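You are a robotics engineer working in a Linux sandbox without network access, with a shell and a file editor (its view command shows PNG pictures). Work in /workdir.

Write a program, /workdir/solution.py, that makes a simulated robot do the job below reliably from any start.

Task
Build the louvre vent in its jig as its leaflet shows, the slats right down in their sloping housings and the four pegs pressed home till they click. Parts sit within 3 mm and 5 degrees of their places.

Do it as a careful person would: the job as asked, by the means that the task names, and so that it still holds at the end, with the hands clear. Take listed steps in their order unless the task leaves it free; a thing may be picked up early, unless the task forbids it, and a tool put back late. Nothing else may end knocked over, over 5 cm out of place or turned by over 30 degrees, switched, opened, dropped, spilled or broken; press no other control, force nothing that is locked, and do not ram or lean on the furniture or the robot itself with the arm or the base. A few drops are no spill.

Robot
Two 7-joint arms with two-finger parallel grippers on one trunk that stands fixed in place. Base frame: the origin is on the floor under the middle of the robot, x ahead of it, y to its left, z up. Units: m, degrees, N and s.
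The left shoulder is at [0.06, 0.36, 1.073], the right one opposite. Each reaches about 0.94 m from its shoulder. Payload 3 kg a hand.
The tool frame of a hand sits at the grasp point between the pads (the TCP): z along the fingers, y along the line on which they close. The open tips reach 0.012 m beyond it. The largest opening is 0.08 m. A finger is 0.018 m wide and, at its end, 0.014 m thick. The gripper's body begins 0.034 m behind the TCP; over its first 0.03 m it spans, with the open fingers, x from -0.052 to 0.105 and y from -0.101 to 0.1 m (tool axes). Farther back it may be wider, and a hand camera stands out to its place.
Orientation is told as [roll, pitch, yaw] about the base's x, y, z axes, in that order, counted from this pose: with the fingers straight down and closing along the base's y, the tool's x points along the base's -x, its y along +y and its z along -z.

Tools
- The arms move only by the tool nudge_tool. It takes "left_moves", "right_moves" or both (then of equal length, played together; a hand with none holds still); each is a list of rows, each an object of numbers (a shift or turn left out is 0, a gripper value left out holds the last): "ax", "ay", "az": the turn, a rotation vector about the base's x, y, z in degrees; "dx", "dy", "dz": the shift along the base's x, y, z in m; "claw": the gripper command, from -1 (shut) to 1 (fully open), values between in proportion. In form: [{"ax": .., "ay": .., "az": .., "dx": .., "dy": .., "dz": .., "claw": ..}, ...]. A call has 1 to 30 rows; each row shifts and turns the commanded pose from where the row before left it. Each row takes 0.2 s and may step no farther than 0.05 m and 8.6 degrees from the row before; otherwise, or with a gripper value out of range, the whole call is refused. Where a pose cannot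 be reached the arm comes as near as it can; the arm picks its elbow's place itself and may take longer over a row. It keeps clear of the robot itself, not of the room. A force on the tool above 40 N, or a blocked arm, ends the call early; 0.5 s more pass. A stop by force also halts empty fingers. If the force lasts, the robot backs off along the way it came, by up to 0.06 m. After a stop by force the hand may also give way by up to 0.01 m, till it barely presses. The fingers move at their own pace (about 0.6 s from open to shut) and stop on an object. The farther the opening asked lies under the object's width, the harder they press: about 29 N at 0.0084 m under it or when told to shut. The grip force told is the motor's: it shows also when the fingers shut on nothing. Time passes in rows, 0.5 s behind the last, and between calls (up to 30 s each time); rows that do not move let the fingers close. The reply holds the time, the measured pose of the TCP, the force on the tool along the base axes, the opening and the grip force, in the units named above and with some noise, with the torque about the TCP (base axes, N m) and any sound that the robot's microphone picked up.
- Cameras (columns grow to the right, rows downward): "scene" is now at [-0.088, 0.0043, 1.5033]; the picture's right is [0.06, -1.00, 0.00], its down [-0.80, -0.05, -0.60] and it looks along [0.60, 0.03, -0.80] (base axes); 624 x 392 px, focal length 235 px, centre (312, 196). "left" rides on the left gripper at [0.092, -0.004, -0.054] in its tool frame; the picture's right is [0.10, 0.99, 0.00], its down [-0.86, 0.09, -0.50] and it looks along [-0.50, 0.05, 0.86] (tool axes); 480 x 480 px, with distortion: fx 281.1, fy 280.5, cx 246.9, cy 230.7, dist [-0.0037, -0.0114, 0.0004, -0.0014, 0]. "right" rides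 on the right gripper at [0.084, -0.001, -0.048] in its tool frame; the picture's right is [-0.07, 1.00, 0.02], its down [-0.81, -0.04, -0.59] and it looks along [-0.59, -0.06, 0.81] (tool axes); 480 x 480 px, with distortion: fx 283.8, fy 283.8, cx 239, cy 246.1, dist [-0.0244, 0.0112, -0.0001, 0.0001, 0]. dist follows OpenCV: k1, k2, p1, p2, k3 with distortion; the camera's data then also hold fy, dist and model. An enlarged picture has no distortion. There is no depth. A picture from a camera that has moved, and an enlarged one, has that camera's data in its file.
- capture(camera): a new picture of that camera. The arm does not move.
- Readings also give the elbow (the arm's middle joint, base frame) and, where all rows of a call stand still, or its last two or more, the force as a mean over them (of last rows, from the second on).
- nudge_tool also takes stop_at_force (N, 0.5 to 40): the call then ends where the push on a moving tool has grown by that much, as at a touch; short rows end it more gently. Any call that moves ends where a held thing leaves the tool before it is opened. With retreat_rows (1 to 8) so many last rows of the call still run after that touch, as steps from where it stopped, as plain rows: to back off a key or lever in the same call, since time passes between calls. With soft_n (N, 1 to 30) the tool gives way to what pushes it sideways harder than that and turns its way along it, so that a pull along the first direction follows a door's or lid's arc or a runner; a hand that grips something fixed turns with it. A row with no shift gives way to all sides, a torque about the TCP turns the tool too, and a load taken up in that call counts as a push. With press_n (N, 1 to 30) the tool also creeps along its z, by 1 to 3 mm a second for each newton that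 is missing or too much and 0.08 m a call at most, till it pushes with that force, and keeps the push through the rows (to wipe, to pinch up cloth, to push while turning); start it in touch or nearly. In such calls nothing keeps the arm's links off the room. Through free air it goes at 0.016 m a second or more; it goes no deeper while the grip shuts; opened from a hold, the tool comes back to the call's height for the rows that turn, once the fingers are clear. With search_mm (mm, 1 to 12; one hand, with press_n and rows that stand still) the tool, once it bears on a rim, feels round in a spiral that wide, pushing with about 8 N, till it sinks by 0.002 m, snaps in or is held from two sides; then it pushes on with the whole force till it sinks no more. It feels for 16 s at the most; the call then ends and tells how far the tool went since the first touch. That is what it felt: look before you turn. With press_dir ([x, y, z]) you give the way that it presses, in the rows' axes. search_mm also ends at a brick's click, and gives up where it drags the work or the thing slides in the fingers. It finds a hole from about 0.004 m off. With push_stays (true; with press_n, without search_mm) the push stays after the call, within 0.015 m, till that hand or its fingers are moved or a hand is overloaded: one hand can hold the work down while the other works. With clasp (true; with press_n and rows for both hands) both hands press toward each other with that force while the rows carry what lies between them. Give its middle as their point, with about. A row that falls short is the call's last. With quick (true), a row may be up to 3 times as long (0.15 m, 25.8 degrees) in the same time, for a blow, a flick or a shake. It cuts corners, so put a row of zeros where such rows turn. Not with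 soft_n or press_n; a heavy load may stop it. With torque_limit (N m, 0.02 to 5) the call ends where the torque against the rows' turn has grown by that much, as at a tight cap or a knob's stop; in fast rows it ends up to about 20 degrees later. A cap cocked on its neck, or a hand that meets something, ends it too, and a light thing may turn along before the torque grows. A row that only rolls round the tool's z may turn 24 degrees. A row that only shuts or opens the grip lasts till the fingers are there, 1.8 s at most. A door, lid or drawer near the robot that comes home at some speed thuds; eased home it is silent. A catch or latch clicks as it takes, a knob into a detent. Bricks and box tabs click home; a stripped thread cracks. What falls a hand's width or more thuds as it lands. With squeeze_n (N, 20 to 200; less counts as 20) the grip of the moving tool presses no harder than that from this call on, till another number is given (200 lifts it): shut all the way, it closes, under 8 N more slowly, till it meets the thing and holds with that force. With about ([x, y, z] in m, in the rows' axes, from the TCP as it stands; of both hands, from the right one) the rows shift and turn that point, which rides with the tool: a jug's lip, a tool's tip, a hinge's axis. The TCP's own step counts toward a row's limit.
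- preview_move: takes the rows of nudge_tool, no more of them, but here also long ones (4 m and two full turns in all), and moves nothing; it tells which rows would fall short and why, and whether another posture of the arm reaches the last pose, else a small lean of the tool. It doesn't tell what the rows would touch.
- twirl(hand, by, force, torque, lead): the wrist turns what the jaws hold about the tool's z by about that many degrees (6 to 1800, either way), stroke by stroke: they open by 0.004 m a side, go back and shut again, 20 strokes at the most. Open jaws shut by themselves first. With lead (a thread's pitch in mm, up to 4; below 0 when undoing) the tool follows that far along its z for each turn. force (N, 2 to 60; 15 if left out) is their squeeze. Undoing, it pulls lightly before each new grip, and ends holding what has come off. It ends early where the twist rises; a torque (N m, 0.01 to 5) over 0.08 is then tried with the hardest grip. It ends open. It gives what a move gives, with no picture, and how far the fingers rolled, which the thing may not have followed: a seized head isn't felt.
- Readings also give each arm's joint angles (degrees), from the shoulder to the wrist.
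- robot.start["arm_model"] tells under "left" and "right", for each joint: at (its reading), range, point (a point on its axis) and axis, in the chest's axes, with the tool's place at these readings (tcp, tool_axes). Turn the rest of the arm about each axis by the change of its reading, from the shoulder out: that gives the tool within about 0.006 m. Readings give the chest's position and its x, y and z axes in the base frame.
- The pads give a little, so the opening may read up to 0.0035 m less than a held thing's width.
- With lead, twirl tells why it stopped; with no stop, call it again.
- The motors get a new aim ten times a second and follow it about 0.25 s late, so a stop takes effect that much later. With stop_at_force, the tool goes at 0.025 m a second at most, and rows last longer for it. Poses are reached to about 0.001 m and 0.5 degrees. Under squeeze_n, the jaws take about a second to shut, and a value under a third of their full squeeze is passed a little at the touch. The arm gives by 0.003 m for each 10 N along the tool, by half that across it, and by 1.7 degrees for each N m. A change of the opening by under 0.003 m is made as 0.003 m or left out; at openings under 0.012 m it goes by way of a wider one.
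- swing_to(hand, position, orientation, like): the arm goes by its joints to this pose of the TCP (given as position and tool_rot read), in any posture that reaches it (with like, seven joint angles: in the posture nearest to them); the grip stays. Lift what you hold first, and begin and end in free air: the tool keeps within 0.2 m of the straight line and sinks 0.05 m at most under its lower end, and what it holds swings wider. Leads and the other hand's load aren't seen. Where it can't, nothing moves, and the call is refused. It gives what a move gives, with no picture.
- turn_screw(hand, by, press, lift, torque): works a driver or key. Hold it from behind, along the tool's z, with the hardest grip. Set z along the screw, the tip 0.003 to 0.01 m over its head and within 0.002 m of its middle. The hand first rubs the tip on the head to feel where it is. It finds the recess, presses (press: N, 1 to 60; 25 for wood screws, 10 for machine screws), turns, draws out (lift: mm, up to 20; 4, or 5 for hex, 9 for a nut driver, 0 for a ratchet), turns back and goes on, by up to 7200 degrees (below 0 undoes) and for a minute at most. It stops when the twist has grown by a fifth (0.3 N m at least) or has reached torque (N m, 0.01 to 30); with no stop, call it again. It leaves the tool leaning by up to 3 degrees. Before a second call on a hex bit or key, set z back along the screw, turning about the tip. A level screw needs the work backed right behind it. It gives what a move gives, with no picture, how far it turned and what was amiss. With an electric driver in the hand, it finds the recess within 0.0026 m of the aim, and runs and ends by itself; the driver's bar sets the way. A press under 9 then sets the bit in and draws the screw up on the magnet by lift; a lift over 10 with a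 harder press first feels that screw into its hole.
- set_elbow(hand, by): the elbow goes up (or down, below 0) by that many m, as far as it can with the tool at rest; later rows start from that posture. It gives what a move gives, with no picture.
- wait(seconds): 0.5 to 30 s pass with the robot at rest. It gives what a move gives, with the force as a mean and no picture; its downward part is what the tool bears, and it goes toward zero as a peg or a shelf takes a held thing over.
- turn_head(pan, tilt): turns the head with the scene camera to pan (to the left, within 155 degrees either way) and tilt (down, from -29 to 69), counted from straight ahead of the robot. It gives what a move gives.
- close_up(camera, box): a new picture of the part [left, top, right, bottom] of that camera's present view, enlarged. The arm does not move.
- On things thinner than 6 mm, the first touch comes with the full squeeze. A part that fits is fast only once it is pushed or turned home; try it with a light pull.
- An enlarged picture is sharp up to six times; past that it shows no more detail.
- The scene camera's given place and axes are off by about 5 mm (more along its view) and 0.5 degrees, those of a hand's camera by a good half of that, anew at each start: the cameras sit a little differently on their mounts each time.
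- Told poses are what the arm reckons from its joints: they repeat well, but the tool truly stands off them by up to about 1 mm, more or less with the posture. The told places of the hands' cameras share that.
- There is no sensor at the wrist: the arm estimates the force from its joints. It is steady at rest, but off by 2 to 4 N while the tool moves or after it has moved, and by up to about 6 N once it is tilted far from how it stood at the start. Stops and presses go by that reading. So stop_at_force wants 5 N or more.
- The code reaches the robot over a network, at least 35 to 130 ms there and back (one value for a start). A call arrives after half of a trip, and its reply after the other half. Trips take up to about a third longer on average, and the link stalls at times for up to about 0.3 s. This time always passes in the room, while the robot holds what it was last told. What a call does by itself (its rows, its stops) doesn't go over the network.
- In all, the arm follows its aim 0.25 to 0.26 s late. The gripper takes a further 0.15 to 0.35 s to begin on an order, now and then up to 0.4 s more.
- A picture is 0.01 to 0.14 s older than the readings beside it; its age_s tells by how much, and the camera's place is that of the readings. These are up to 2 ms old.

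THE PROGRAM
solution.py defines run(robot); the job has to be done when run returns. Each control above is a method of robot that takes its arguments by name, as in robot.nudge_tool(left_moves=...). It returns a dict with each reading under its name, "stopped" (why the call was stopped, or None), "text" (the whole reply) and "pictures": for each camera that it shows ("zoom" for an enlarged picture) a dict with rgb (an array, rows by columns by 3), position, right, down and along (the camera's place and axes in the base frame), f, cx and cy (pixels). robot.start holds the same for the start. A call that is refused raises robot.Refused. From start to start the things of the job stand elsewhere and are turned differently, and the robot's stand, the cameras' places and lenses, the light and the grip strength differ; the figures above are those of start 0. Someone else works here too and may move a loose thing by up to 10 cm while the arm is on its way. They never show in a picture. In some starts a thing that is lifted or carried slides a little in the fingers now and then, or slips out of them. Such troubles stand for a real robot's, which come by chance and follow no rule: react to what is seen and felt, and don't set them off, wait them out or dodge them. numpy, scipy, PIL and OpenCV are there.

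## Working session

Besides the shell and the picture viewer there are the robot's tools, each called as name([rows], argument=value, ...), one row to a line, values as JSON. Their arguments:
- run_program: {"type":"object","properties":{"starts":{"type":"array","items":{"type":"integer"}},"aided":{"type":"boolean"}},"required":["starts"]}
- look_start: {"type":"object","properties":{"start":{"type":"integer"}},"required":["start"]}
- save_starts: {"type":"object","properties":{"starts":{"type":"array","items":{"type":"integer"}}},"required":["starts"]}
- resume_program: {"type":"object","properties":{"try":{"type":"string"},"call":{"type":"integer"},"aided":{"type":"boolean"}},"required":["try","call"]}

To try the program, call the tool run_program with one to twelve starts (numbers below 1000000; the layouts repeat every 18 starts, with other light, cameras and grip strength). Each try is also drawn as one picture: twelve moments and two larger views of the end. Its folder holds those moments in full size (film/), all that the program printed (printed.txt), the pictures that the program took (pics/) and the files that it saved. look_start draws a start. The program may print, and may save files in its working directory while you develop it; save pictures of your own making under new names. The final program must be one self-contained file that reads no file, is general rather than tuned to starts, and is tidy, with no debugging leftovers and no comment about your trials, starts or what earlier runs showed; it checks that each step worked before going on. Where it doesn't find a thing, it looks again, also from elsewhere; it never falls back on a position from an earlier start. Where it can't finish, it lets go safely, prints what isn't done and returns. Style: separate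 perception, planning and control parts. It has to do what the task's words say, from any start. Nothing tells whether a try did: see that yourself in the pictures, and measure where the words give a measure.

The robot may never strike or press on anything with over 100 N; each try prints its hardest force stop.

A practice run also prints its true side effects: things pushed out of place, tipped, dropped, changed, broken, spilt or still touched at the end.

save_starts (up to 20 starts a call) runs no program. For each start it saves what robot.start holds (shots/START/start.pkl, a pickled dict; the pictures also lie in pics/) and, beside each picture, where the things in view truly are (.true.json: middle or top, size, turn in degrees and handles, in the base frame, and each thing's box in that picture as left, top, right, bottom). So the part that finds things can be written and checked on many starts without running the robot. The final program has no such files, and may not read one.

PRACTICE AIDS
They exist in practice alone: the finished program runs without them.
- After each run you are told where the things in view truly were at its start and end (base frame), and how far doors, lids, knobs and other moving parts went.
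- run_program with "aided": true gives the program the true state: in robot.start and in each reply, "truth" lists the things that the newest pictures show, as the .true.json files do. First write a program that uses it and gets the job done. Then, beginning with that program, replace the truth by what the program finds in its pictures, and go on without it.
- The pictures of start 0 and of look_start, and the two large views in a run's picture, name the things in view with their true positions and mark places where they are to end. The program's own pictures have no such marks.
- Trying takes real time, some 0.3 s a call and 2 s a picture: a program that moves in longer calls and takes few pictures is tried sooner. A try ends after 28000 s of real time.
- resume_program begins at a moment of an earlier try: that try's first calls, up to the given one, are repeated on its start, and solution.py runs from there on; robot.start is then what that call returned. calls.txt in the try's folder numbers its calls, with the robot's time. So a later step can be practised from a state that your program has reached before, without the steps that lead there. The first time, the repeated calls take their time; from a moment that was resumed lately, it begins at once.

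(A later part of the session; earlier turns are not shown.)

```bash
cd /workdir && cat dev/src/a_geometry.py dev/src/b_shapes.py dev/src/d_kinematics.py
```

```text
"""Builds the louvre vent in its jig: two stiles, four slats, two rails, four pegs.

The file has five parts: geometry (shapes of the things), perception (finding them in pictures),
planning (grips, postures and free paths), control (moving the arms) and the job itself.
Poses are 4 x 4 matrices in the base frame, in m; shapes are drawn in mm and scaled to the kit at hand.
"""
import itertools
from collections import Counter
from contextlib import suppress
from dataclasses import dataclass
from functools import cached_property

import cv2
import numpy as np
from scipy.ndimage import binary_opening
from scipy.spatial.transform import Rotation

# ======================================================================================================
# Geometry
# ======================================================================================================

MM = 0.001
X, Y, Z = np.eye(3)


def frame(rotation=None, origin=(0, 0, 0)):
    pose = np.eye(4)
    if rotation is not None:
        pose[:3, :3] = rotation
    pose[:3, 3] = origin
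    return pose


def shift(vector):
    return frame(None, vector)


def turn(axis, degrees):
    return frame(cv2.Rodrigues(np.asarray(axis, float) * np.radians(degrees))[0])


def twist(values):
    """The pose for three shifts and a rotation vector."""
    return frame(cv2.Rodrigues(np.array(values[3:6], float))[0], values[:3])


def planar(values):
    """Poses for rows of x, y and a turn about z in radians."""
    poses = np.tile(np.eye(4), (len(values), 1, 1))
    poses[:, :3, :3], poses[:, :2, 3] = about_z(values[:, 2]), values[:, :2]
    return poses


def shifted(pose, vectors):
    poses = np.tile(pose, (len(vectors), 1, 1))
    poses[:, :3, 3] += vectors
    return poses


def spin(angles, first, second):
    """Rotation matrices that turn axis `first` toward axis `second`."""
    matrices = np.zeros(np.shape(angles) + (3, 3))
    matrices[..., 3 - first - second, 3 - first - second] = 1
    matrices[..., first, first] = matrices[..., second, second] = np.cos(angles)
    matrices[..., second, first] = np.sin(angles)
    matrices[..., first, second] = -np.sin(angles)
    return matrices


def about_z(angles):
    return spin(angles, 0, 1)


def about_y(angles):
    return spin(angles, 2, 0)


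def inverse(pose):
    return np.linalg.inv(pose)


def apply(pose, points):
    return np.asarray(points) @ pose[:3, :3].T + pose[:3, 3]


def unit(vectors):
    return vectors / (np.linalg.norm(vectors, axis=-1, keepdims=True) + 1e-12)


def dot(a, b):
    return (a * b).sum(-1)


def rotation_between(a, b):
    """The rotation vector, in base axes, that turns pose a like pose b."""
    return Rotation.from_matrix(b[:3, :3] @ a[:3, :3].T).as_rotvec()


def distance(a, b):
    return float(np.linalg.norm(a[:3, 3] - b[:3, 3]))


def angle(a, b):
    return float(np.degrees(np.linalg.norm(rotation_between(a, b))))


def heading(vector):
    return float(np.degrees(np.arctan2(vector[1], vector[0])))


class Boxes:
    """A set of oriented boxes."""

    def __init__(self, poses=(), halves=()):
        self.poses = np.reshape(poses, (-1, 4, 4))
        self.halves = np.reshape(halves, (-1, 3))

    @classmethod
    def spanning(cls, *corner_pairs, scale=1.0):
        pairs = np.array(corner_pairs, float) * scale
        return cls([shift(middle) for middle in pairs.mean(1)], np.abs(pairs[:, 1] - pairs[:, 0]) / 2)

    def __add__(self, other):
        return Boxes(np.concatenate([self.poses, other.poses]), np.concatenate([self.halves, other.halves]))

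    def moved(self, pose):
        return Boxes(pose @ self.poses, self.halves)

    def __getitem__(self, chosen):
        return Boxes(self.poses[chosen], self.halves[chosen])

    def near(self, point, reach):
        local = ((point - self.poses[:, :3, 3])[:, :, None] * self.poses[:, :3, :3]).sum(1)
        return self[np.linalg.norm(np.maximum(np.abs(local) - self.halves, 0), axis=1) < reach]

    def grown(self, margin):
        return Boxes(self.poses, self.halves + margin)

    def corners(self):
        local = self.halves[:, None] * np.array(list(itertools.product((-1, 1), repeat=3)))
        return local @ self.poses[:, :3, :3].transpose(0, 2, 1) + self.poses[:, None, :3, 3]

    def distance_to(self, points):
        """Signed distance from each point to the nearest box."""
        flat = np.reshape(points, (-1, 3))
        over = np.abs((flat[None] - self.poses[:, None, :3, 3]) @ self.poses[:, :3, :3]) - self.halves[:, None]
        signed = np.linalg.norm(np.maximum(over, 0), axis=2) + np.minimum(over.max(2), 0)
        return signed.min(0, initial=1.0).reshape(np.shape(points)[:-1])

    def hide(self, points, eye):
        """Which of the points lie behind a box, seen from the eye."""
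        start = (points[None] - self.poses[:, None, :3, 3]) @ self.poses[:, :3, :3]
        ray = (eye - points)[None] @ self.poses[:, :3, :3] + 1e-12
        low, high = (-self.halves[:, None] - start) / ray, (self.halves[:, None] - start) / ray
        enter, leave = np.minimum(low, high).max(2), np.maximum(low, high).min(2)
        return ((enter < leave) & (leave > 0) & (enter < 1)).any(0)

    def gaps(self, poses, others, far=0.03):
        """For each pose of these boxes, the gap to the nearest of the others (by separating axes)."""
        placed = np.reshape(poses, (-1, 1, 4, 4)) @ self.poses
        result = np.full(len(placed), far)
        centres = placed[..., :3, 3].reshape(-1, 3)
        radii = np.tile(np.linalg.norm(self.halves, axis=1), len(placed))
        for other, half in zip(others.poses, others.halves):
            local = (centres - other[:3, 3]) @ other[:3, :3]
            near = np.flatnonzero(np.linalg.norm(np.maximum(np.abs(local) - half, 0), axis=1) < radii + far)
            if not len(near):
                continue
            which, box = np.divmod(near, len(self.poses))
            own = placed[which, box, :3, :3].transpose(0, 2, 1) @ other[:3, :3]
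            offset, size = local[near], self.halves[box]
            gap = np.maximum((np.abs(offset) - half - (np.abs(own) * size[..., None]).sum(1)).max(1),
                             (np.abs(dot(own, offset[:, None])) - size - np.abs(own) @ half).max(1))
            close = gap < far
            axes = np.cross(own[close][:, :, None], np.eye(3)).reshape(-1, 9, 3)
            axes = unit(axes + 1e-9)
            reach = dot(np.abs(axes @ own[close].transpose(0, 2, 1)), size[close][:, None]) + np.abs(axes) @ half
            across = (np.abs(dot(axes, offset[close][:, None])) - reach).max(1)
            np.minimum.at(result, which[close], np.maximum(gap[close], across))
        return result

RIDGE, NOOK, CURVE = (1, 2), (2, 2), (1, 1)    # an edge shows when so many of its two faces do, from .. to
SLOPE = 40.0                                   # of the housings, in degrees from upright
HOUSING_PITCH = 33.0
STILE_X, RAIL_Y, BOARD = 69.0, 89.0, 12.0      # the seats in the jig, and the thickness of its board
RACK = 5.0                                     # how high the slats stand in their rack
BLOCK_HOLES = (-60, -20, 20, 60)
TIP = 0.012                                    # from the TCP to the fingertips
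FRONT = -0.237                                 # the bench's front edge; the bench is given in the jig's frame
BENCH = Boxes.spanning(((-0.32, FRONT, -0.7), (0.9, 0.34, 0)))
BENCH_BACK = Boxes.spanning(((-0.32, 0.32, 0), (0.9, 0.36, 0.29)), ((-0.305, 0.305, 0), (-0.253, 0.345, 1.1)),
                            ((0.39, 0.11, 0), (0.9, 0.33, 0.29)))                      # board, post, next leaflet
TRUNK = Boxes.spanning(((-0.3, -0.5, 0.6), (0.18, 0.5, 0.745)), ((-0.3, -0.12, 0.7), (-0.02, 0.12, 1.62)))


class Shape:
    """One kind of thing: points on its edges, boxes that fill it, and the ways it rests on the bench."""

    def __init__(self, name, scale, solid, period=180):
        self.name, self.unit, self.period = name, scale * MM, period
        self.solid = Boxes.spanning(*solid, scale=self.unit)
        self.core = self.solid.grown(-0.5 * MM)
        self.half = np.ptp(self.solid.corners().reshape(-1, 3), axis=0) / 2
        self.points, self.directions = np.zeros((2, 0, 3))
        self.normals, self.kinds = np.zeros((0, 2, 3)), np.zeros((0, 2))
        self.rests = [shift(-Z * self.solid.corners()[..., 2].min())]
        self.odd_rests = []

    def add(self, points, direction, normals, kind=RIDGE):
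        count = len(points)
        self.points = np.vstack([self.points, np.multiply(points, self.unit)])
        self.directions = np.vstack([self.directions, np.tile(unit(direction), (count, 1))])
        self.normals = np.vstack([self.normals, np.tile(normals, (count, 1, 1))])
        self.kinds = np.vstack([self.kinds, np.tile(kind, (count, 1))])

    def line(self, start, end, normals, kind=RIDGE, least=1):
        span = np.subtract(end, start)
        count = max(int(np.linalg.norm(span) ** 0.62), least)
        self.add(start + np.outer((np.arange(count) + 0.7) / (count + 0.4), span), span, normals, kind)

    def hole(self, centre, radius, normal=Z):
        for degrees in range(0, 360, 36):
            outward, along = turn(Z, degrees)[:3, :2].T
            self.add([centre + radius * outward], along, (normal, normal))

    def prism(self, outline, across, half_length, least=1):
        """Edges of an outline, given anticlockwise as (across, up), drawn out to both sides."""
        corners = np.array([across * a + Z * up for a, up in outline])
        axis = np.cross(across, Z)
        sides = np.roll(corners, -1, 0) - corners
        normals = unit(np.cross(sides, axis))
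        for i, corner in enumerate(corners):
            kind = RIDGE if sides[i] @ normals[i - 1] < 0 else NOOK
            self.line(corner - axis * half_length, corner + axis * half_length, (normals[i - 1], normals[i]), kind)
            for end in (axis, -axis):
                start = corner + end * half_length
                self.line(start, start + sides[i], (normals[i], end), RIDGE, least)

    def lathe(self, outline, facets=20):
        """The silhouette of an outline, given upward as (radius, height), turned about z."""
        corners = np.array([X * radius + Z * up for radius, up in outline])
        normals = np.vstack([-Z, unit(np.cross(np.diff(corners, axis=0), -Y)), Z])
        for degrees in np.arange(facets) * 360 / facets:
            before, here, after = (turn(Z, degrees + k * 180 / facets) for k in (-1, 0, 1))
            for i, corner in enumerate(apply(here, corners)):
                if np.cross(normals[i], normals[i + 1]) @ Y < -0.5:
                    self.add([corner], here[:3, 1], apply(here, normals[i:i + 2]), CURVE)
                if i and abs(normals[i, 2]) < 0.5:
                    self.line(apply(here, corners[i - 1]), corner,
                              (apply(before, normals[i]), apply(after, normals[i])), CURVE, 4)

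    def cut(self, boxes):
        """Drops the edge points that lie inside the boxes."""
        keep = boxes.distance_to(self.points) > 0
        for name in ('points', 'directions', 'normals', 'kinds'):
            setattr(self, name, getattr(self, name)[keep])

    def may_tip(self, axis, angles=(90, -90, 180)):
        for degrees in angles:
            tipped = turn(axis, degrees)
            self.odd_rests.append(shift(Z * (np.abs(tipped[2, :3]) @ self.half)) @ tipped)

    def facing(self, eyes, chosen=slice(None)):
        """For eyes given in the shape's frame: which of the chosen edge points can show."""
        points, normals, kinds = self.points[chosen], self.normals[chosen], self.kinds[chosen]
        grazing = 0.08 * (kinds[:, 1] - 1) * np.linalg.norm(eyes, axis=-1, keepdims=True)
        faces = sum((eyes @ normals[:, i].T - dot(points, normals[:, i]) > grazing).astype(np.int8) for i in (0, 1))
        return (faces >= kinds[:, 0]) & (faces <= kinds[:, 1])


def jig_shape(scale):
    """The jig, with its origin on the bench; its y points to the leaflet."""
    fences = [(side * across, *size) for side in (1, -1) for across, *size in
              ((X, 80.5, 94.5, 60, 10), (X, 43.5, 57.5, 60, 5), (Y, 100.5, 112.5, 80, 10))]
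    solid = [((-95.8, -113.8, 0), (95.8, 113.8, BOARD))]
    for across, near, far, half, height in fences:
        along = np.cross(across, Z) * half
        solid += [(across * (near + inset) - along, across * (far - inset) + along + Z * (BOARD + height - drop))
                  for inset, drop in ((0, 3), (2, 0))]
    shape = Shape('jig', scale, solid)
    shape.prism([(-95.8, 0), (95.8, 0), (95.8, BOARD), (-95.8, BOARD)], X, 113.8)
    for across, near, far, half, height in fences:
        top = BOARD + height
        shape.prism([(near, BOARD), (far, BOARD), (far, top - 3), (far - 2, top), (near + 2, top), (near, top - 3)],
                    across, half)
    for y in (-45, 45):
        shape.hole(Y * y + Z * BOARD, 3.3)
    return shape


def stile_shape(name, scale, inward):
    """A stile along y, with its housings open toward x = inward."""
    shape = Shape(name, scale, [((-11, -100, -20), (11, 100, 0)), ((-11, -77.5, -20), (11, 77.5, 20))], 360)
    shape.prism([(-100, -20), (100, -20), (100, 0), (77.5, 0), (77.5, 20), (-77.5, 20), (-77.5, 0), (-100, 0)], Y, 11)
    across, up = turn(X, SLOPE)[:3, 1:3].T
    face, half_mouth = X * inward, Y * 4.5 / across[1]
    for k in range(4):
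        mouth = face * 11 + Y * (k * HOUSING_PITCH - 63.8) + Z * 20
        floor = mouth - up * 40.75
        shape.cut(Boxes.spanning((mouth - half_mouth - X - Z, mouth + half_mouth + X + Z), scale=shape.unit))
        shape.line(mouth - face * 12 - half_mouth, mouth - face * 12 + half_mouth, (Z, Z))
        shape.line(floor - across * 4.5, floor + across * 4.5, (face, face))
        for side in (1, -1):
            lip = mouth + side * half_mouth
            shape.line(lip, lip - face * 12, (Z, Z))
            shape.line(lip, floor + side * across * 4.5, (face, face))
    for end in (1, -1):
        shape.hole(Y * end * RAIL_Y, 4.25)
        shape.hole(Y * end * RAIL_Y - Z * 20, 4.25, -Z)
    shape.may_tip(Y)
    return shape


def rail_shape(scale):
    shape = Shape('rail', scale, [((-80, -11, 0), (80, 11, 20)), ((-57.5, -11, -20), (57.5, 11, 20))])
    shape.prism([(-57.5, -20), (57.5, -20), (57.5, 0), (80, 0), (80, 20), (-80, 20), (-80, 0), (-57.5, 0)], X, 11)
    for end in (1, -1):
        shape.hole(X * end * STILE_X + Z * 20, 4.3)
        shape.hole(X * end * STILE_X, 4.3, -Z)
    shape.may_tip(X)
    return shape


def slat_shape(scale):
    shape = Shape('slat', scale, [((-69, -4, -18.5), (69, 4, 18.5))])
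    shape.prism([(-3.92, -18.4), (3.92, -18.4), (3.92, 18.4), (-3.92, 18.4)], Y, 68.9, least=7)
    shape.rests.insert(0, shift(Z * RACK * shape.unit) @ shape.rests[0])
    shape.may_tip(X, (90,))
    return shape


def peg_shape(scale):
    """A peg along z, head up."""
    shape = Shape('peg', scale, [((-7, -7, 11), (7, 7, 25)), ((-4, -4, -25), (4, 4, 11))], 360)
    shape.lathe([(2.4, -25), (4, -20), (4, 11), (7, 11), (7, 23), (5.5, 25)])
    core = Boxes.spanning(((-4.8, -4.8, 11.3), (4.8, 4.8, 23)), ((-2.7, -2.7, -20), (2.7, 2.7, 12)), scale=shape.unit)
    shape.core = core + core.moved(turn(Z, 30)) + core.moved(turn(Z, 60))
    shape.rests = [shift(Z * 5.9 * shape.unit) @ turn(Y, 84.5)]
    shape.may_tip(X, (180,))
    return shape


def block_shape(scale):
    """The block with four holes that pegs can stand in."""
    shape = Shape('block', scale, [((-75, -13, -19), (75, 13, 19))])
    shape.prism([(-13, -19), (13, -19), (13, 19), (-13, 19)], Y, 75)
    for x in BLOCK_HOLES:
        shape.hole(X * x + Z * 19, 4.6)
    return shape


def leaflet_shape(half_length):
    """The leaflet leaning on its stand, with its origin in the middle of its foot."""
    shape = Shape('leaflet', 1.0, [((-half_length, 0, 0), (half_length, 20, 320))])
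    lean = turn(X, -30)
    shape.solid, shape.core = shape.solid.grown(2.5 * MM).moved(lean), shape.core.moved(lean)
    face = (-lean[:3, 1], -lean[:3, 1])
    for end in (X, -X):
        shape.line(end * 110, end * half_length, face)
        shape.line(end * half_length, end * half_length + lean[:3, 2] * 200, face)
    return shape


def joined_shape(members):
    """One shape from pairs of a shape and its pose."""
    whole = Shape('assembly', 1.0, [(-Z, Z)])
    whole.core = sum((shape.core.moved(pose) for shape, pose in members), Boxes())
    whole.points = np.vstack([apply(pose, shape.points) for shape, pose in members])
    whole.directions = np.vstack([shape.directions @ pose[:3, :3].T for shape, pose in members])
    whole.normals = np.vstack([shape.normals @ pose[:3, :3].T for shape, pose in members])
    whole.kinds = np.vstack([shape.kinds for shape, _ in members])
    return whole


def hand_boxes(opening, camera):
    """The gripper with its camera, in the tool frame."""
    half = opening / MM / 2
    spans = [((-48, -48, -170), (48, 48, -100)), ((30, -18, -110), (105, 18, -62)), ((-52, -30, -100), (0, 30, -45)),
             ((-32, -60, -100), (32, 60, -60)), ((-22, -101, -100), (22, 101, -41)), ((-20, -92, -41), (20, 92, -34))]
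    for side in (1, -1):
        spans += [((-width, side * half, back), (width, side * (half + thickness), front))
                  for width, thickness, back, front in ((9, 14.5, -6, TIP / MM), (9, 19, -12, -6), (10, 23.5, -24, -12),
                                                        (11, 27, -36, -24))]
    return Boxes.spanning(*spans, scale=MM) + Boxes.spanning(((-22, -22, -30), (22, 22, 4)), scale=MM).moved(camera)



# ======================================================================================================
# Planning
# ======================================================================================================

class Kinematics:
    """One arm, whose joints turn about z, y, z, y, z, y, z when it is stretched upward."""

    def __init__(self, model, chest):
        carried, points, axes = chest, [], []
        for point, axis, reading in zip(np.array(model['point']), model['axis'], model['at']):
            points.append(apply(carried, point))
            axes.append(carried[:3, :3] @ axis)
            carried = carried @ shift(point) @ turn(unit(np.array(axis)), -reading) @ shift(-point)
        tool = carried @ frame(np.transpose(model['tool_axes']), model['tcp'])
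        self.signs = np.sign(np.sum(axes, axis=1))
        self.limits = np.array(model['range'])
        self.shoulder = points[1]
        self.upper, self.fore, self.hand = points[3] - points[1], points[5] - points[3], tool[:3, 3] - points[5]
        self.tool_axes = Rotation.from_matrix(tool[:3, :3]).as_matrix()

    def forward(self, joints):
        """Tool poses, and spheres (centres, radii) that cover the links, for rows of joint angles."""
        a = np.radians(np.reshape(joints, (-1, 7)) * self.signs).T
        upper = about_z(a[0]) @ about_y(a[1]) @ about_z(a[2])
        bent = upper @ about_y(a[3])
        fore = bent @ about_z(a[4])
        head = fore @ about_y(a[5])
        elbow = self.shoulder + upper @ self.upper
        wrist = elbow + bent @ self.fore
        poses = np.tile(np.eye(4), (len(elbow), 1, 1))
        poses[:, :3, :3] = head @ about_z(a[6]) @ self.tool_axes
        poses[:, :3, 3] = wrist + head @ self.hand
        spheres = [(self.shoulder + upper @ (0, 0, 0.22), 0.065), (wrist + fore @ (0, 0, -0.30), 0.065),
                   (wrist + fore @ (0, 0, -0.22), 0.065), (wrist, 0.06),
                   (wrist + head @ (self.hand[0], 0, -0.03), 0.055), (wrist + head @ (self.hand[0], 0, 0.05), 0.055)]
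        spheres += [(elbow + upper @ (0, side * 0.055, 0), 0.064) for side in (-1, 1)]
        spheres += [((centre + spheres[1][0]) / 2, 0.064) for centre, _ in spheres[-2:]]
        spheres += [(wrist + fore @ (0, -np.sign(self.shoulder[1]) * inward, back), radius)
                    for inward, back, radius in ((0.075, 0, 0.055), (0.07, -0.08, 0.05), (0.05, -0.16, 0.05))]
        return poses, np.stack([s[0] for s in spheres], 1), np.array([s[1] for s in spheres])

    def solutions(self, poses, step):
        """All postures for the poses, with the last joint tried every `step` degrees: (pose index, joints)."""
        last = np.radians(np.arange(self.limits[6, 0] + 8, self.limits[6, 1] - 8, step) * self.signs[6])
        head = (poses[:, :3, :3] @ self.tool_axes.T)[:, None] @ about_z(-last)
        span = poses[:, None, :3, 3] - head @ self.hand - self.shoulder
        lengths = np.linalg.norm([self.upper, self.fore], axis=1)
        cosine = (dot(span, span) - lengths @ lengths) / (2 * lengths.prod())
        bend = (np.arctan2(self.upper[0], self.upper[2]) - np.arctan2(self.fore[0], self.fore[2])
                + np.arccos(np.clip(cosine, -1, 1)))
        in_fore = about_y(-bend) @ self.upper + self.fore
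        in_head = (head * span[..., None]).sum(-2)
        square = in_fore[..., 0] ** 2 - in_head[..., 1] ** 2
        index, tried = np.nonzero((np.abs(cosine) < 1) & (square > 0))
        head, bend, in_fore, in_head, square = (v[index, tried] for v in (head, bend, in_fore, in_head, square))
        found = []
        for across in (np.sqrt(square), -np.sqrt(square)):
            pitch = np.arctan2(across, in_fore[:, 2]) - np.arctan2(in_head[:, 0], in_head[:, 2])
            roll = np.arctan2(0, in_fore[:, 0]) - np.arctan2(in_head[:, 1], across)
            m = head @ about_y(-pitch) @ about_z(-roll) @ about_y(-bend)
            for s in (1, -1):
                found.append(np.stack([np.arctan2(s * m[:, 1, 2], s * m[:, 0, 2]),
                                       s * np.arccos(np.clip(m[:, 2, 2], -1, 1)),
                                       np.arctan2(s * m[:, 2, 1], -s * m[:, 2, 0]), bend, roll, pitch, last[tried]], 1))
        middle = self.limits.mean(1)
        joints = (np.degrees(np.concatenate(found)) * self.signs - middle + 180) % 360 - 180 + middle
        inside = self.slack(joints).min(1) > 6
        return np.tile(index, 4)[inside], joints[inside]

    def slack(self, joints):
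        return np.minimum(joints - self.limits[:, 0], self.limits[:, 1] - joints)

    def strain(self, joints):
        """How awkward postures are: near a joint's limit, twisted, stretched, or with the wrist folded."""
        return ((np.maximum(0, 1 - self.slack(joints) / 25) ** 2).sum(1) * 3
                + (joints[:, 2] / 70) ** 2 + (joints[:, 4] / 110) ** 2 + (joints[:, 0] / 150) ** 2
                + (np.maximum(0, 62 - joints[:, 3]) / 15) ** 2 + (np.maximum(0, joints[:, 5] - 100) / 20) ** 2)
```

```bash
cd /workdir && cat dev/src/e_planning.py
```

```text
@dataclass(eq=False)
class Grip:
    """The tool's pose in a part's frame. Only a firm grip will do for bringing the part into its seat."""
    pose: np.ndarray
    width: float
    cost: float = 0.0
    firm: bool = True
    askew: 'Grip' = None        # how the fingers come down, if the part isn't square to them till they shut

    @property
    def approach(self):
        return self.askew or self

    def centred(self, held):
        """A part's pose in the tool frame, once the pads have squared it up between them."""
        closing, middle = (held @ self.pose)[:3, 1], (held @ self.pose)[:3, 3]
        return twist(np.r_[0, 0, 0, np.cross(closing, Y)]) @ shift(-Y * middle[1]) @ held


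@dataclass(eq=False)
class Landing:
    """Where a part is let go: in a seat, `rise` short of its end, or on a free spot of the bench."""
    pose: np.ndarray
    way: np.ndarray
    cost: float = 0.0
    rise: float = 0.0
    seat: Seat = None
    exit: np.ndarray = None     # how the hand gets clear before it rises, where a finger is under the part

    @property
    def hover(self):
        """How far before the end of its way the part is first held."""
        return max(self.seat.depth + 25 * MM, 50 * MM) if self.seat else HOVER


@dataclass(eq=False)
class Move:
    """One part taken from where it is to a landing, with the arm's postures over both places."""
    cost: float
    arm: 'Arm'
    thing: Thing
    grip: Grip
    landing: Landing
    over_part: np.ndarray
    over_landing: np.ndarray


HOVER = 0.07            # over a part, for the last look at it
PRESS_HOVER = 0.045     # before a part that is to be pressed home
EASE = 4.5 * MM         # the least opening over a part's width
WIDE = 0.08
PITCHES = (-16, 0, 12, 20, 28, 38)


def cheapest(moves):
    return min(filter(None, moves), key=lambda move: move.cost, default=None)


def downward(closing, pitch):
    """A tool that points down and closes along this line; a pitch above zero lifts its camera."""
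    x = unit(np.cross(closing, -Z))
    return frame(np.column_stack([x, closing, np.cross(x, closing)])) @ turn(Y, pitch)


def low_point(tool):
    """The middle of that part of the fingertips which comes nearest to the bench, in the tool frame."""
    return np.array([-9 * MM * np.clip(2 * tool[2, 0], -1, 1), 0, TIP])


def grips_at(thing, closing, spot, lowest, width, pitches, cost, firm, skew=None, span=None):
    """Grips over a spot with the fingertips at height `lowest`. Turned by `skew`, the fingers straddle `span`."""
    grips, upward = [], Z - closing * closing[2]
    for flip, pitch in itertools.product((1, -1), pitches):
        square = downward(closing * flip, pitch)
        tool = square if skew is None else skew @ square
        under = np.abs(tool[2, :3]) @ (9 * MM, width / 2, TIP - 3 * MM)
        pads = inverse(thing.pose) @ shift(spot + upward * (lowest + under - spot[2]) / upward[2])
        held, first = (pads @ turned @ shift(-3 * MM * Z) for turned in (square, tool))
        lean = (pitch / (90 if thing.shape.name == 'peg' and firm else 35)) ** 2
        grips.append(Grip(held, width, cost + lean, firm, None if skew is None else Grip(first, span)))
    return grips


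def pinch(peg, tool, spot):
    """The grip of fingers that come down to the bench astride a lying peg, turned like `tool`; None if they'd miss.

    As they shut they turn the peg square to them, unless they have it between its ends.
    """
    u, axis, middle = peg.shape.unit, peg.pose[:3, 2], peg.pose[:3, 3]
    surface, spine = apply(peg.pose, peg.shape.points), middle + np.outer(np.arange(-24, 25, 2) * u, axis)
    pose, span = shift(spot) @ tool @ shift(-low_point(tool)), 14 * u
    for _ in range(2):
        under = np.abs(tool[2, :3]) @ (9 * MM, (span + EASE) / 2 + 14 * MM, TIP)
        pose[2, 3] = middle[2] - 5.9 * u + 0.6 * MM + under
        x, y, z = apply(inverse(pose), surface).T
        between = y[(np.abs(x) < 10.5 * MM) & (z < TIP + MM)]
        if not len(between):
            return None
        pose, span = pose @ shift(Y * (between.min() + between.max()) / 2), np.ptp(between)
    x, _, z = apply(inverse(pose), spine).T
    gripped = np.flatnonzero((np.abs(x) < 8 * MM) & (z < TIP - MM))
    if len(gripped) < 3:
        return None
    skew = np.degrees(np.arcsin(np.clip(axis @ tool[:3, 1], -1, 1)))
    approach = Grip(inverse(peg.pose) @ pose, np.ceil(span / (2 * MM)) * 2 * MM)
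    if len(gripped) == len(spine):
        return Grip(approach.pose, 50 * u, 1 + ((90 - abs(skew)) / 10) ** 2, False, approach)
    if abs(skew) > 62 or (abs(skew) > 35 and gripped[0] == 0):
        return None
    pivot = spine[gripped].mean(0)
    square = shift(pivot) @ turn(unit(np.cross(axis, tool[:3, 1])), skew) @ shift(-pivot) @ pose
    width = (14 if gripped[-1] > 17 else 8) * u
    return Grip(inverse(peg.pose) @ square, width, (skew / 28) ** 2 + 6 / len(gripped), False, approach)


def peg_grips(peg, effort):
    """A peg is taken by its head; where it lies cramped or far out, with any pinch that gets it."""
    u, axes, middle = peg.shape.unit, peg.pose[:3, :3].T, peg.pose[:3, 3]
    head = middle + axes[2] * 17.5 * u
    if abs(axes[2, 2]) > 0.7:
        top, width = (head, 14 * u) if axes[2, 2] > 0 else (2 * middle - head, 8 * u)
        for degrees in range(0, 180, 15):
            yield from grips_at(peg, turn(Z, degrees)[:3, 1] @ axes, top, top[2] - 5 * u, width, (-20, 0, 20, 40), 0, True)
        return
    across, lowest = unit(np.cross(axes[2], Z)), head[2] - 7.6 * u + 1.3 * MM
    for over in (0, 4):
        yield from grips_at(peg, across, head + axes[2] * over * MM, lowest, 14 * u, (-15, 0, 15, 30, 42), over / 4, True)
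    turns = ([()], [range(0, 360, 15), PITCHES, (-6, 0, 6)],
             [range(0, 360, 5), (-8, 4, 12, 16, 20, 24, 28, 33, 38, 45), (-10, -5, 0, 5, 10)])[effort]
    for yaw, pitch, roll in itertools.product(*turns):
        tool = turn(Z, yaw) @ turn(np.cross(across, Z), roll) @ downward(across, pitch)
        spots = [axes[2] * place * u for place in (22, 16, 6, -4, -12, -18)]
        if 75 <= yaw % 180 <= 105:
            spots = [across * aside * MM for aside in (-6, -3, 0, 3, 6)]
        for grip in filter(None, (pinch(peg, tool, middle + spot) for spot in spots)):
            grip.cost += (pitch / 45) ** 2 + abs(roll) / 10
            yield grip


def bar_grips(bar, effort):
    """A stile, rail or slat is taken by its sides; where it stands cramped, also with the hand leaning over."""
    shape, axes, middle = bar.shape, bar.pose[:3, :3].T, bar.pose[:3, 3]
    along, half = axes[shape.half.argmax()], shape.half.max()
    thick = np.abs(axes[:, 2]) @ shape.half - abs(along[2]) * half
    places = [(k * 11 * shape.unit, abs(k) <= 4) for k in range(-5, 6)]
    if 'stile' not in shape.name or bar.fallen:
        places += [(end * (half + over * MM), False) for end in (1, -1) for over in (-6, 0, 4)]
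    ways = [(depth, 0, 0.4 * rank) for rank, depth in enumerate({'slat': (15, 11), 'rail': (18, 10)}.get(shape.name, [20]))]
    ways += [(10, roll, 1.5 + abs(roll) / 6) for roll in (-13, -7, 7, 13, -19, -3, 3, 19)[:4 * effort]]
    for axis in np.flatnonzero((np.abs(axes[:, 2]) < 0.7) & (shape.half < 0.03)):
        for (offset, firm), (depth, roll, cost) in itertools.product(places, ways):
            spot, width = middle + along * offset, 2 * shape.half[axis]
            if abs(offset) > half - 0.01 and axis == 2:
                spot, width = spot + axes[2] * shape.solid.poses[0, 2, 3], 2 * shape.solid.halves[0, 2]
            yield from grips_at(bar, axes[axis], spot, spot[2] + max(thick - depth * MM, 1.3 * MM - thick), width,
                                (-24, -12, 0, 12, 24, 36), cost + (offset / 0.05) ** 2, firm,
                                turn(along, roll), width + abs(roll) / 5 * MM)


def grips_for(thing, effort=0):
    """Ways to take a part as it lies; with an effort of 1 or 2, more and more awkward ones as well."""
    return list((peg_grips if thing.shape.name == 'peg' else bar_grips)(thing, effort))


def touches_for(thing, direction, hand, level):
    """Ways to set the shut fingertips just behind a part, to push it this way; a peg can be hooked by its head, too."""
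    across, targets = np.cross(Z, direction), [(thing.solid, thing.pose[:3, 3], level + 1.3 * MM, -2 * MM, 0)]
    if thing.shape.name == 'peg' and thing.pose[:3, 2] @ direction > 0.8:
        targets.append((thing.solid[:1], thing.solid.poses[0, :3, 3], level + 10.8 * thing.shape.unit, 2 * MM, 2))
    for solid, middle, height, leeway, extra in targets:
        tools, costs = [], []
        for degrees, pitch, aside in itertools.product(range(0, 360, 15), PITCHES, np.linspace(-1, 1, 7)):
            tool = turn(Z, degrees) @ downward(across, pitch)
            breadth = np.abs(across @ tool[:3, :2]) @ (9 * MM - abs(pitch) / 6 * MM, 14 * MM)
            spot = middle - direction * (thing.shape.half.max() + 0.03) + across * aside * (breadth + leeway)
            tools.append(shift(spot) @ tool @ shift(-low_point(tool)))
            tools[-1][2, 3] = height + np.abs(tool[2, :3]) @ (9 * MM, 0, TIP)
            costs.append(extra + (pitch / 40) ** 2 + 2 * aside ** 2 + 2 * abs(np.sin(np.radians(2 * degrees))))
        tools = np.array(tools)
        for _ in range(6):
            gaps = hand.gaps(tools, solid)
            tools[:, :3, 3] += np.outer(gaps - 2 * MM, direction)
        for tool, cost, gap in zip(tools, costs, gaps):
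            if 0 < gap < 5 * MM:
                yield Grip(inverse(thing.pose) @ tool, 0.0, cost, False)


def landings_in(seat, jig):
    """Ways to leave a part in its seat. Where the hand has no room, the part goes the last of the way by itself."""
    ways = {'slat': [(0, rise) for rise in (3, 8, 13, 18, 23)], 'peg': [(0, 18), (0, 24)],
            'rail': [(0, 0), (0, 5), (0, 9), (0, 13), (0, 16), (1.5, 16), (3, 16), (4, 17), (6, 17)]}
    landings = []
    for lean, rise in ways.get(seat.shape.name, [(0, 0)]):
        pivot = seat.pose[:3, 3] + (Z * 20 - seat.open_side * 11) * seat.shape.unit
        leaning = shift(pivot) @ turn(np.cross(seat.open_side, Z), lean) @ shift(-pivot)
        pose = jig @ leaning @ shift(seat.way * rise * seat.shape.unit) @ seat.pose
        landings += [Landing(pose @ twin, jig[:3, :3] @ seat.way, rise / 25 + (lean / 3.3) ** 2,
                             rise * seat.shape.unit, seat)
                     for twin in seat.twins()]
    return landings


class Planner:
    """Chooses arms, grips, postures and paths. It moves nothing."""

    def __init__(self, bench, arms):
        self.bench, self.arms = bench, arms

    def other(self, arm):
        return self.arms[1 - self.arms.index(arm)]

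    def tall(self, arm):
        """What the arm's links can meet: the tall things, and the other arm in its parking place."""
        other = self.other(arm)
        poses, centres, radii = other.kinematics.forward(other.parking)
        links = Boxes(shifted(np.eye(4), centres[0]), np.outer(radii, (0.85, 0.85, 0.85)))
        return self.bench.tall() + links + Boxes(poses[0] @ shift((0.03, 0, -0.06)), (0.09, 0.1, 0.075))

    def link_gaps(self, arm, joints, tall):
        _, centres, radii = arm.kinematics.forward(joints)
        over_floor = centres[..., 2] - self.bench.jig.pose[2, 3] + 0.12
        laden = BENCH.moved(shift(Z * 0.05) @ self.bench.jig.pose)
        return (np.minimum((tall + laden).distance_to(centres), over_floor) - radii).min(1)

    def postures(self, arm, poses, like=None):
        """The best posture for each tool pose, and its cost (infinite where there is none)."""
        costs, best = np.full(len(poses), np.inf), np.zeros((len(poses), 7))
        index, joints = arm.kinematics.solutions(poses, 5 if len(poses) > 5 else 1.5)
        strain = arm.kinematics.strain(joints) + (0 if like is None else (((joints - like) / 25) ** 2).sum(1))
        order = np.lexsort((strain, index))
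        index, joints, strain, tall = index[order], joints[order], strain[order], self.tall(arm)
        rank = np.arange(len(index)) - np.searchsorted(index, index)
        for batch in (rank == 0, (rank % 2 == 1) & (rank < 40)):
            tried = np.flatnonzero(batch & (strain < costs[index]) & ((strain < 9) | (like is not None)))
            gaps = self.link_gaps(arm, joints[tried], tall)
            total = strain[tried] + np.where(gaps > 0.008, 2 * np.maximum(0, 1 - gaps / 0.05) ** 2, np.inf)
            np.minimum.at(costs, index[tried], total)
            winners = tried[total == costs[index[tried]]]
            best[index[winners]] = joints[winners]
        return costs, best

    def hand_gaps(self, hand, poses, way, obstacles):
        """The hand's least gap to the obstacles as it comes to each pose against `way`; below zero it can't."""
        lowest = (hand.corners().reshape(-1, 3) @ poses[:, 2, :3].T).min(0) + poses[:, 2, 3]
        jig = self.bench.jig.pose
        gaps = np.where(lowest > jig[2, 3] - 2 * MM, 6 * MM, -1.0)
        beyond = (inverse(jig) @ poses)[:, 1, 3] < FRONT
        if beyond.any():
            gaps[beyond] = np.maximum(gaps[beyond], hand.gaps(poses[beyond], BENCH.moved(jig), 0.012) - 6 * MM)
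        for back in (0, 0.012, 0.026, 0.045, 0.07):
            free = np.flatnonzero(gaps > -MM)
            if len(free):
                moved = shift(way * back) @ poses[free]
                gaps[free] = np.minimum(gaps[free], hand.gaps(moved, obstacles, 6 * MM))
        return gaps + MM

    def access(self, arm, poses, openings, way, obstacles):
        """The cost of bringing the hand to each pose, and the posture there."""
        costs, joints = np.full(len(poses), np.inf), np.zeros((len(poses), 7))
        gaps, openings = np.zeros(len(poses)), np.broadcast_to(openings, len(poses))
        for opening in np.unique(openings):
            same = openings == opening
            gaps[same] = self.hand_gaps(arm.hand(opening), poses[same], way, obstacles)
        free = gaps > 0
        if free.any():
            costs[free], joints[free] = self.postures(arm, poses[free])
        for miss in arm.misses:
            apart = np.linalg.norm(((poses - miss) * (1, 1, 1, 40))[:, :3], axis=(1, 2))
            costs += 3 * np.maximum(0, 1 - apart)
        return costs + 4 * (1 - gaps / (7 * MM)) ** 2, joints

    def grip_costs(self, arm, grips, places, way, obstacles):
        """`access` for every place of a part (rows) with every grip (columns)."""
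        poses = (np.reshape(places, (-1, 1, 4, 4)) @ np.reshape([g.pose for g in grips], (-1, 4, 4))).reshape(-1, 4, 4)
        openings = np.tile([g.width + EASE for g in grips], len(places))
        costs, joints = self.access(arm, poses, openings, way, obstacles.near(places[0][:3, 3], 0.24))
        return costs.reshape(len(places), len(grips)), joints.reshape(len(places), len(grips), 7)

    def backed_off(self, arm, joints, vector):
        """The nearest posture with the tool shifted, or None."""
        costs, found = self.postures(arm, shift(vector) @ arm.kinematics.forward(joints)[0], joints)
< truncated lines 282-338 >
...alg.norm(spots - spots[best], axis=1) < 0.05] = -np.inf
        return groups

    def move_to_right(self, thing, obstacles):
        """A move that gives a fallen bar a quarter turn: held by one end, it is set down over the bench's edge."""
        shape, jig = thing.shape, self.bench.jig.pose
        length = shape.half.argmax()
        rests = shape.odd_rests[:2] if thing.pose[2, 2] < -0.7 else shape.rests[-1:]
        if shape.name == 'slat':
            rests = rests + [rests[0] @ turn(X, 180)]
        places = [(x, FRONT + shape.half[length] - overhang, (k + (length == 0) / 2) * np.pi)
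                  for x in np.arange(-0.26, 0.2, 0.04) for overhang in (0.038, 0.05) for k in (0, 1)]
        poses = np.concatenate([jig @ planar(np.array(places)) @ rest for rest in rests])
        landings = [Landing(pose, Z, 0.02 / gap, exit=jig[:3, 1] * -0.05)
                    for pose, gap in zip(poses, shape.solid.gaps(poses, obstacles)) if gap > 6 * MM]
        grips = [grip for grip in grips_for(thing) if abs(grip.pose[length, 3]) > 0.8 * shape.half[length]]
        takings = self.takings_with(grips, thing, obstacles, len(grips))
        return self.best_move(thing, takings, landings, obstacles) if landings else None

    def move_for_new_grip(self, thing, takings, seat, obstacles):
        """The cheapest move to a free spot from which the part can then be brought into the seat; or None."""
        groups, landings = self.free_spots(thing, obstacles), landings_in(seat, self.bench.jig.pose)
        if not groups or not takings:
            return None
        onward = []
        for arm in self.arms:
            grips = [grip for grip in grips_for(Thing(thing.shape, groups[0][0])) if arm.can_guide(thing.shape, grip)]
            costs, _ = self.grip_costs(arm, grips, [landing.pose for landing in landings], landings[0].way, obstacles)
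            costs = (costs + [[landing.cost] for landing in landings]).min(0) + [g.cost for g in grips]
            chosen = np.argsort(costs)[:8]
            onward.append((arm, [grips[i] for i in chosen], costs[chosen]))
        takings, moves = [(arm, *(column[:16] for column in rest)) for arm, *rest in takings], []
        for poses in groups:
            later = np.min([(self.grip_costs(arm, chosen, poses, Z, obstacles)[0] + costs).min(1)
                            for arm, chosen, costs in onward], axis=0)
            move = self.best_move(thing, takings, [Landing(pose, Z, cost) for pose, cost in zip(poses, later)], obstacles)
            moves += [move] if move else []
            if len(moves) == 4:
                break
        return cheapest(moves)

    def is_clear(self, seat, without):
        """Whether no loose part lies in the way into the seat."""
        path = self.bench.jig.pose @ shifted(seat.pose, np.outer(np.arange(6) * 0.01, seat.way))
        loose = sum((thing.solid for thing in self.bench.loose if thing not in without), Boxes())
        return seat.shape.solid.gaps(path, loose).min() > 3.5 * MM

    def move_toward(self, seats, ignored=()):
        """The best next move for one of the seats, as if the ignored things weren't there; or None."""
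        moves, tried = [], []
        for thing in self.bench.loose:
            fitting = [seat for seat in seats if seat.shape is thing.shape and self.is_clear(seat, [thing, *ignored])]
            if fitting and thing not in ignored:
                obstacles = self.bench.obstacles([thing, *ignored])
                if thing.fallen:
                    moves.append(self.move_to_right(thing, obstacles))
                    continue
                takings = self.takings(thing, obstacles)
                tried.append((thing, takings, fitting[0], obstacles))
                moves.append(self.best_move(thing, takings, landings_in(fitting[0], self.bench.jig.pose), obstacles))
        if not any(move and move.cost < 7 for move in moves):
            moves += [self.move_for_new_grip(*case) for case in tried]
        return cheapest(moves)

    def move_on(self, move, held, seat=None):
        """A move for a part as it is held now: into the seat or, without one, to a free spot; or None."""
        takings = [(move.arm, [Grip(inverse(held), move.grip.width)], np.zeros(1), move.arm.joints[None])]
        if not seat:
            return self.move_aside(move.thing, takings)
        return self.best_move(move.thing, takings, landings_in(seat, self.bench.jig.pose), self.bench.obstacles())

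    def move_aside(self, thing, takings=None):
        """The cheapest move of a part to a free spot; or None."""
        obstacles = self.bench.obstacles([thing])
        takings = self.takings(thing, obstacles) if takings is None else takings
        moves = [self.best_move(thing, takings, [Landing(pose, Z) for pose in poses], obstacles)
                 for poses in self.free_spots(thing, obstacles)[:6]]
        return cheapest(moves)

    def hardship(self, thing, obstacles):
        """What it costs to take a part or, if it can't be taken, a figure that grows with its distance."""
        away = min(np.linalg.norm(thing.pose[:3, 3] - arm.kinematics.shoulder) for arm in self.arms)
        return min((costs[0] for _, _, costs, _ in self.takings(thing, obstacles, 1)), default=20 + 200 * away)

    def sweep(self, thing):
        """A move without a grip: the fingertips push the part along the bench to a better place. Or None."""
        obstacles, level, options = self.bench.obstacles([thing]), self.bench.jig.pose[2, 3], []
        along, worthwhile = thing.pose[:3, thing.shape.half.argmax()], self.hardship(thing, obstacles) - 3
        for degrees in range(0, 360, 30 if thing.shape.name == 'peg' else 180) if abs(along[2]) < 0.3 else ():
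            direction = unit(apply(turn(Z, degrees), along) * (1, 1, 0))
            path = shifted(thing.pose, np.outer(np.arange(7) * 0.012, direction))
            gaps = thing.shape.core.gaps(shift(Z * 3 * MM) @ path, obstacles)
            free = (gaps > min(gaps[0] - 4 * MM, 0)) & self.bench.bears(thing.shape, path, 0.03)
            path, pushes = path[:1 + np.cumprod(free[1:]).sum()], {}
            for arm in self.arms if len(path) > 2 else ():
                touches = list(touches_for(thing, direction, arm.hand(0.0), level))
                costs, joints = self.grip_costs(arm, touches, path, Z, obstacles)
                costs = np.maximum.accumulate(costs) + [touch.cost + 3 * (1 - abs(direction @ along)) for touch in touches]
                for k, i in enumerate(costs.argmin(1)):
                    over = self.backed_off(arm, joints[0, i], Z * HOVER) if k > 1 and np.isfinite(costs[k, i]) else None
                    if over is not None:
                        push = Move(costs[k, i], arm, thing, touches[i], Landing(path[k], Z), over, over)
                        pushes[k] = cheapest([push, pushes.get(k)])
            for k in sorted(pushes)[::-3]:
                later = self.hardship(Thing(thing.shape, path[k]), obstacles)
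                pushes[k].cost += later
                options += [pushes[k]] if later < worthwhile else []
        return cheapest(options)

    def make_room(self, seats, bound):
        """A move that clears another part off, if the seats can then be served for less than `bound`; or None."""
        wanted = self.bench.parts_for(seats)
        places = [t.pose for t in wanted] + [self.bench.jig.pose @ seat.pose for seat in seats]
        for thing in sorted(self.bench.loose, key=lambda t: min(distance(t.pose, place) for place in places))[:8]:
            then = thing not in wanted and self.move_toward(seats, [thing])
            aside = then and then.cost < bound and (self.move_aside(thing) or self.sweep(thing))
            if aside:
                return aside
        return None

    def next_move(self, seats):
        """A move toward one of the seats or, where there is no good one, a move that makes way for it; or None."""
        move = self.move_toward(seats)
        if not move:
            wanted = self.bench.parts_for(seats)
            return (self.make_room(seats, np.inf) or cheapest(self.move_aside(t) for t in wanted if t.fallen)
                    or cheapest(map(self.sweep, wanted)))
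        if move.cost > 10 and move.thing.shape.name != 'peg':
            return self.make_room(seats, move.cost - 3) or move
        return cheapest([move, move.cost > 12 and self.sweep(move.thing)])

    def opening_for(self, arm, pose, width, way, obstacles):
        """The widest useful opening for which the fingers have room at this pose."""
        gaps = {extra: self.hand_gaps(arm.hand(width + extra), pose[None], way, obstacles)[0]
                for extra in (14 * MM, 10 * MM, 7 * MM, EASE)}
        return width + next(extra for extra, gap in gaps.items() if gap >= min(gaps[EASE], 3 * MM) - 0.1 * MM)

    def pressing(self, seat):
        """Where shut fingertips press a part home: (arm, tool pose when it is home, posture before the press)."""
        home, way = self.bench.jig.pose @ seat.pose, self.bench.jig.pose[:3, :3] @ seat.way
        top = home @ shift(Z * seat.shape.half[2]) @ turn(X, 180)
        leans = [(0, X)] + [(degrees, axis) for degrees in (-12, 12) for axis in (X, Y)]
        cases = list(itertools.product(range(0, 360, 15 if seat.shape.name == 'peg' else 90), leans))
        poses = np.array([top @ turn(Z, about) @ turn(axis, lean) @ shift(-Z * TIP) for about, (lean, axis) in cases])
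        options = []
        for arm in self.arms:
            costs, joints = self.access(arm, poses, 0.0, way, self.bench.obstacles([seat.thing]))
            costs += [abs(lean) / 6 + (0 if arm.at_work else 2) + arm.handicap for _, (lean, _) in cases]
            options += [(costs[i], arm, poses[i], joints[i]) for i in np.argsort(costs)[:4] if np.isfinite(costs[i])]
        for _, arm, pose, joints in sorted(options, key=lambda option: option[0]):
            before = self.backed_off(arm, joints, way * PRESS_HOVER)
            if before is not None:
                return arm, pose, before
        raise Setback(f'no hand can press the {seat.name}')

    def viewpoint(self, arm, target, reach, headings=range(0, 360, 30), pitches=(0, 15, 30), without=()):
        """The easiest posture that aims the hand's camera at a point from `reach` away: (cost, posture)."""
        poses = []
        for degrees, pitch in itertools.product(headings, pitches):
            tool = downward((self.bench.jig.pose @ turn(Z, degrees))[:3, 1], pitch)
            poses.append(shift(target - apply(tool @ arm.camera, Z * reach)) @ tool)
        costs, joints = self.access(arm, np.array(poses), WIDE, Z * 0, self.bench.obstacles().grown(0.02))
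        cover, lifted = self.bench.cover(without), np.array([target + Z * 2 * MM])
        costs += [6 * cover.hide(lifted, (pose @ arm.camera)[:3, 3])[0] for pose in poses]
        return costs.min() + arm.handicap, joints[costs.argmin()]

    def parking(self, arm):
        """A posture high up at the arm's own side, out of the head camera's view, with a free way to the work."""
        side, tall = np.sign(arm.kinematics.shoulder[1]), self.bench.tall()
        places = np.array([(x, side * y, 1.24) for y in np.arange(0.08, 0.39, 0.05) for x in (0.4, 0.46, 0.52)])
        costs, joints = self.access(arm, shifted(downward(Y, 0), places), WIDE, Z * 0, tall.grown(0.04))
        _, (at_work,) = self.postures(arm, shifted(downward(Y, 0), [self.bench.jig.pose[:3, 3] + (0, -0.1, 0.2)]))
        costs += [5 * (self.link_gaps(arm, np.linspace(posture, at_work, 15), tall).min() < 0.02) for posture in joints]
        costs -= 12 * np.abs(places[:, 1])
        return joints[costs.argmin()] if np.isfinite(costs.min()) else arm.joints

    def route(self, arm, goal, load):
        """Postures through which the arm can swing to the goal; `load` is the hand and what it holds."""
        top = BENCH.moved(self.bench.jig.pose)
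        tall = self.tall(arm)
        obstacles = self.bench.solids() + self.bench.clutter + top + tall

        def room(joints):
            poses = arm.kinematics.forward(joints)[0]
            gaps = load.gaps(poses, obstacles, 0.012).min(), self.link_gaps(arm, joints, tall).min(initial=0.015)
            return poses[:, :3, 3], np.array(gaps)

        def free(start, end):
            points, gaps = room(np.linspace(start, end, int(np.abs(end - start).max() / 1.5) + 2))
            stray = np.linalg.norm(points - np.linspace(points[0], points[-1], len(points)), axis=1).max()
            return (gaps >= margins).all() and stray < 0.17 and points[:, 2].min() > points[[0, -1], 2].min() - 0.04

        start = arm.joints
        ends, margins = room(np.array([start, goal]))
        margins -= 2 * MM
        if free(start, goal):
            return [goal]
        halfway = (start + goal) / 2
        bulge = ends.mean(0) - arm.kinematics.forward(halfway)[0][0, :3, 3]
        for up, out in ((0.02, 0), (0.05, 0), (0.03, 0.06), (0.1, 0), (0.08, 0.1), (0.16, 0.04), (0.24, 0.1)):
            away = Z * up - self.bench.jig.pose[:3, 1] * out
            first, last = (self.backed_off(arm, joints, away) for joints in (start, goal))
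            middle = self.backed_off(arm, halfway, bulge + away)
            for stops in ([middle], [first], [last], [first, last], [first, middle, last]):
                path = [start, *stops, goal]
                if all(stop is not None for stop in stops) and all(map(free, path, path[1:])):
                    return path[1:]
        path = random_path(start, goal, arm.kinematics.limits + (8, -8), free)
        if not path:
            arm.handicap += 3
            raise Setback(f'the {arm.side} arm finds no free way')
        return path


def random_path(start, goal, limits, free):
    """Grows trees of free swings from both ends till they meet. Returns the postures after the start, or None."""
    trees, chance = ([[start]], [[goal]]), np.random.default_rng(0)

    def nearest(tree, posture):
        return sorted(tree, key=lambda path: np.linalg.norm((path[-1] - posture) * (3, 3, 3, 3, 2, 2, 1)))

    for attempt in range(3000):
        grown, other = trees[attempt % 2], trees[1 - attempt % 2]
        stop = start + (goal - start) * chance.random(7) + chance.normal(0, 5 + attempt / 100, 7)
        branch = nearest(grown, stop)[0]
        stop = np.clip(stop + (branch[-1] - stop) * chance.choice((0, 0.5, 0.75)), *limits.T)
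        if not (free(stop, stop) and free(branch[-1], stop)):
            continue
        grown.append(branch + [stop])
        ending = next((path for path in nearest(other, stop)[:2] if free(stop, path[-1])), None)
        if ending:
            rest, path = (grown[-1] + ending[::-1])[::-1 if attempt % 2 else 1], []
            while len(rest) > 1:
                rest = rest[next((k for k in range(len(rest) - 1, 1, -1) if free(rest[0], rest[k])), 1):]
                path.append(rest[0])
            return path
    return None
```

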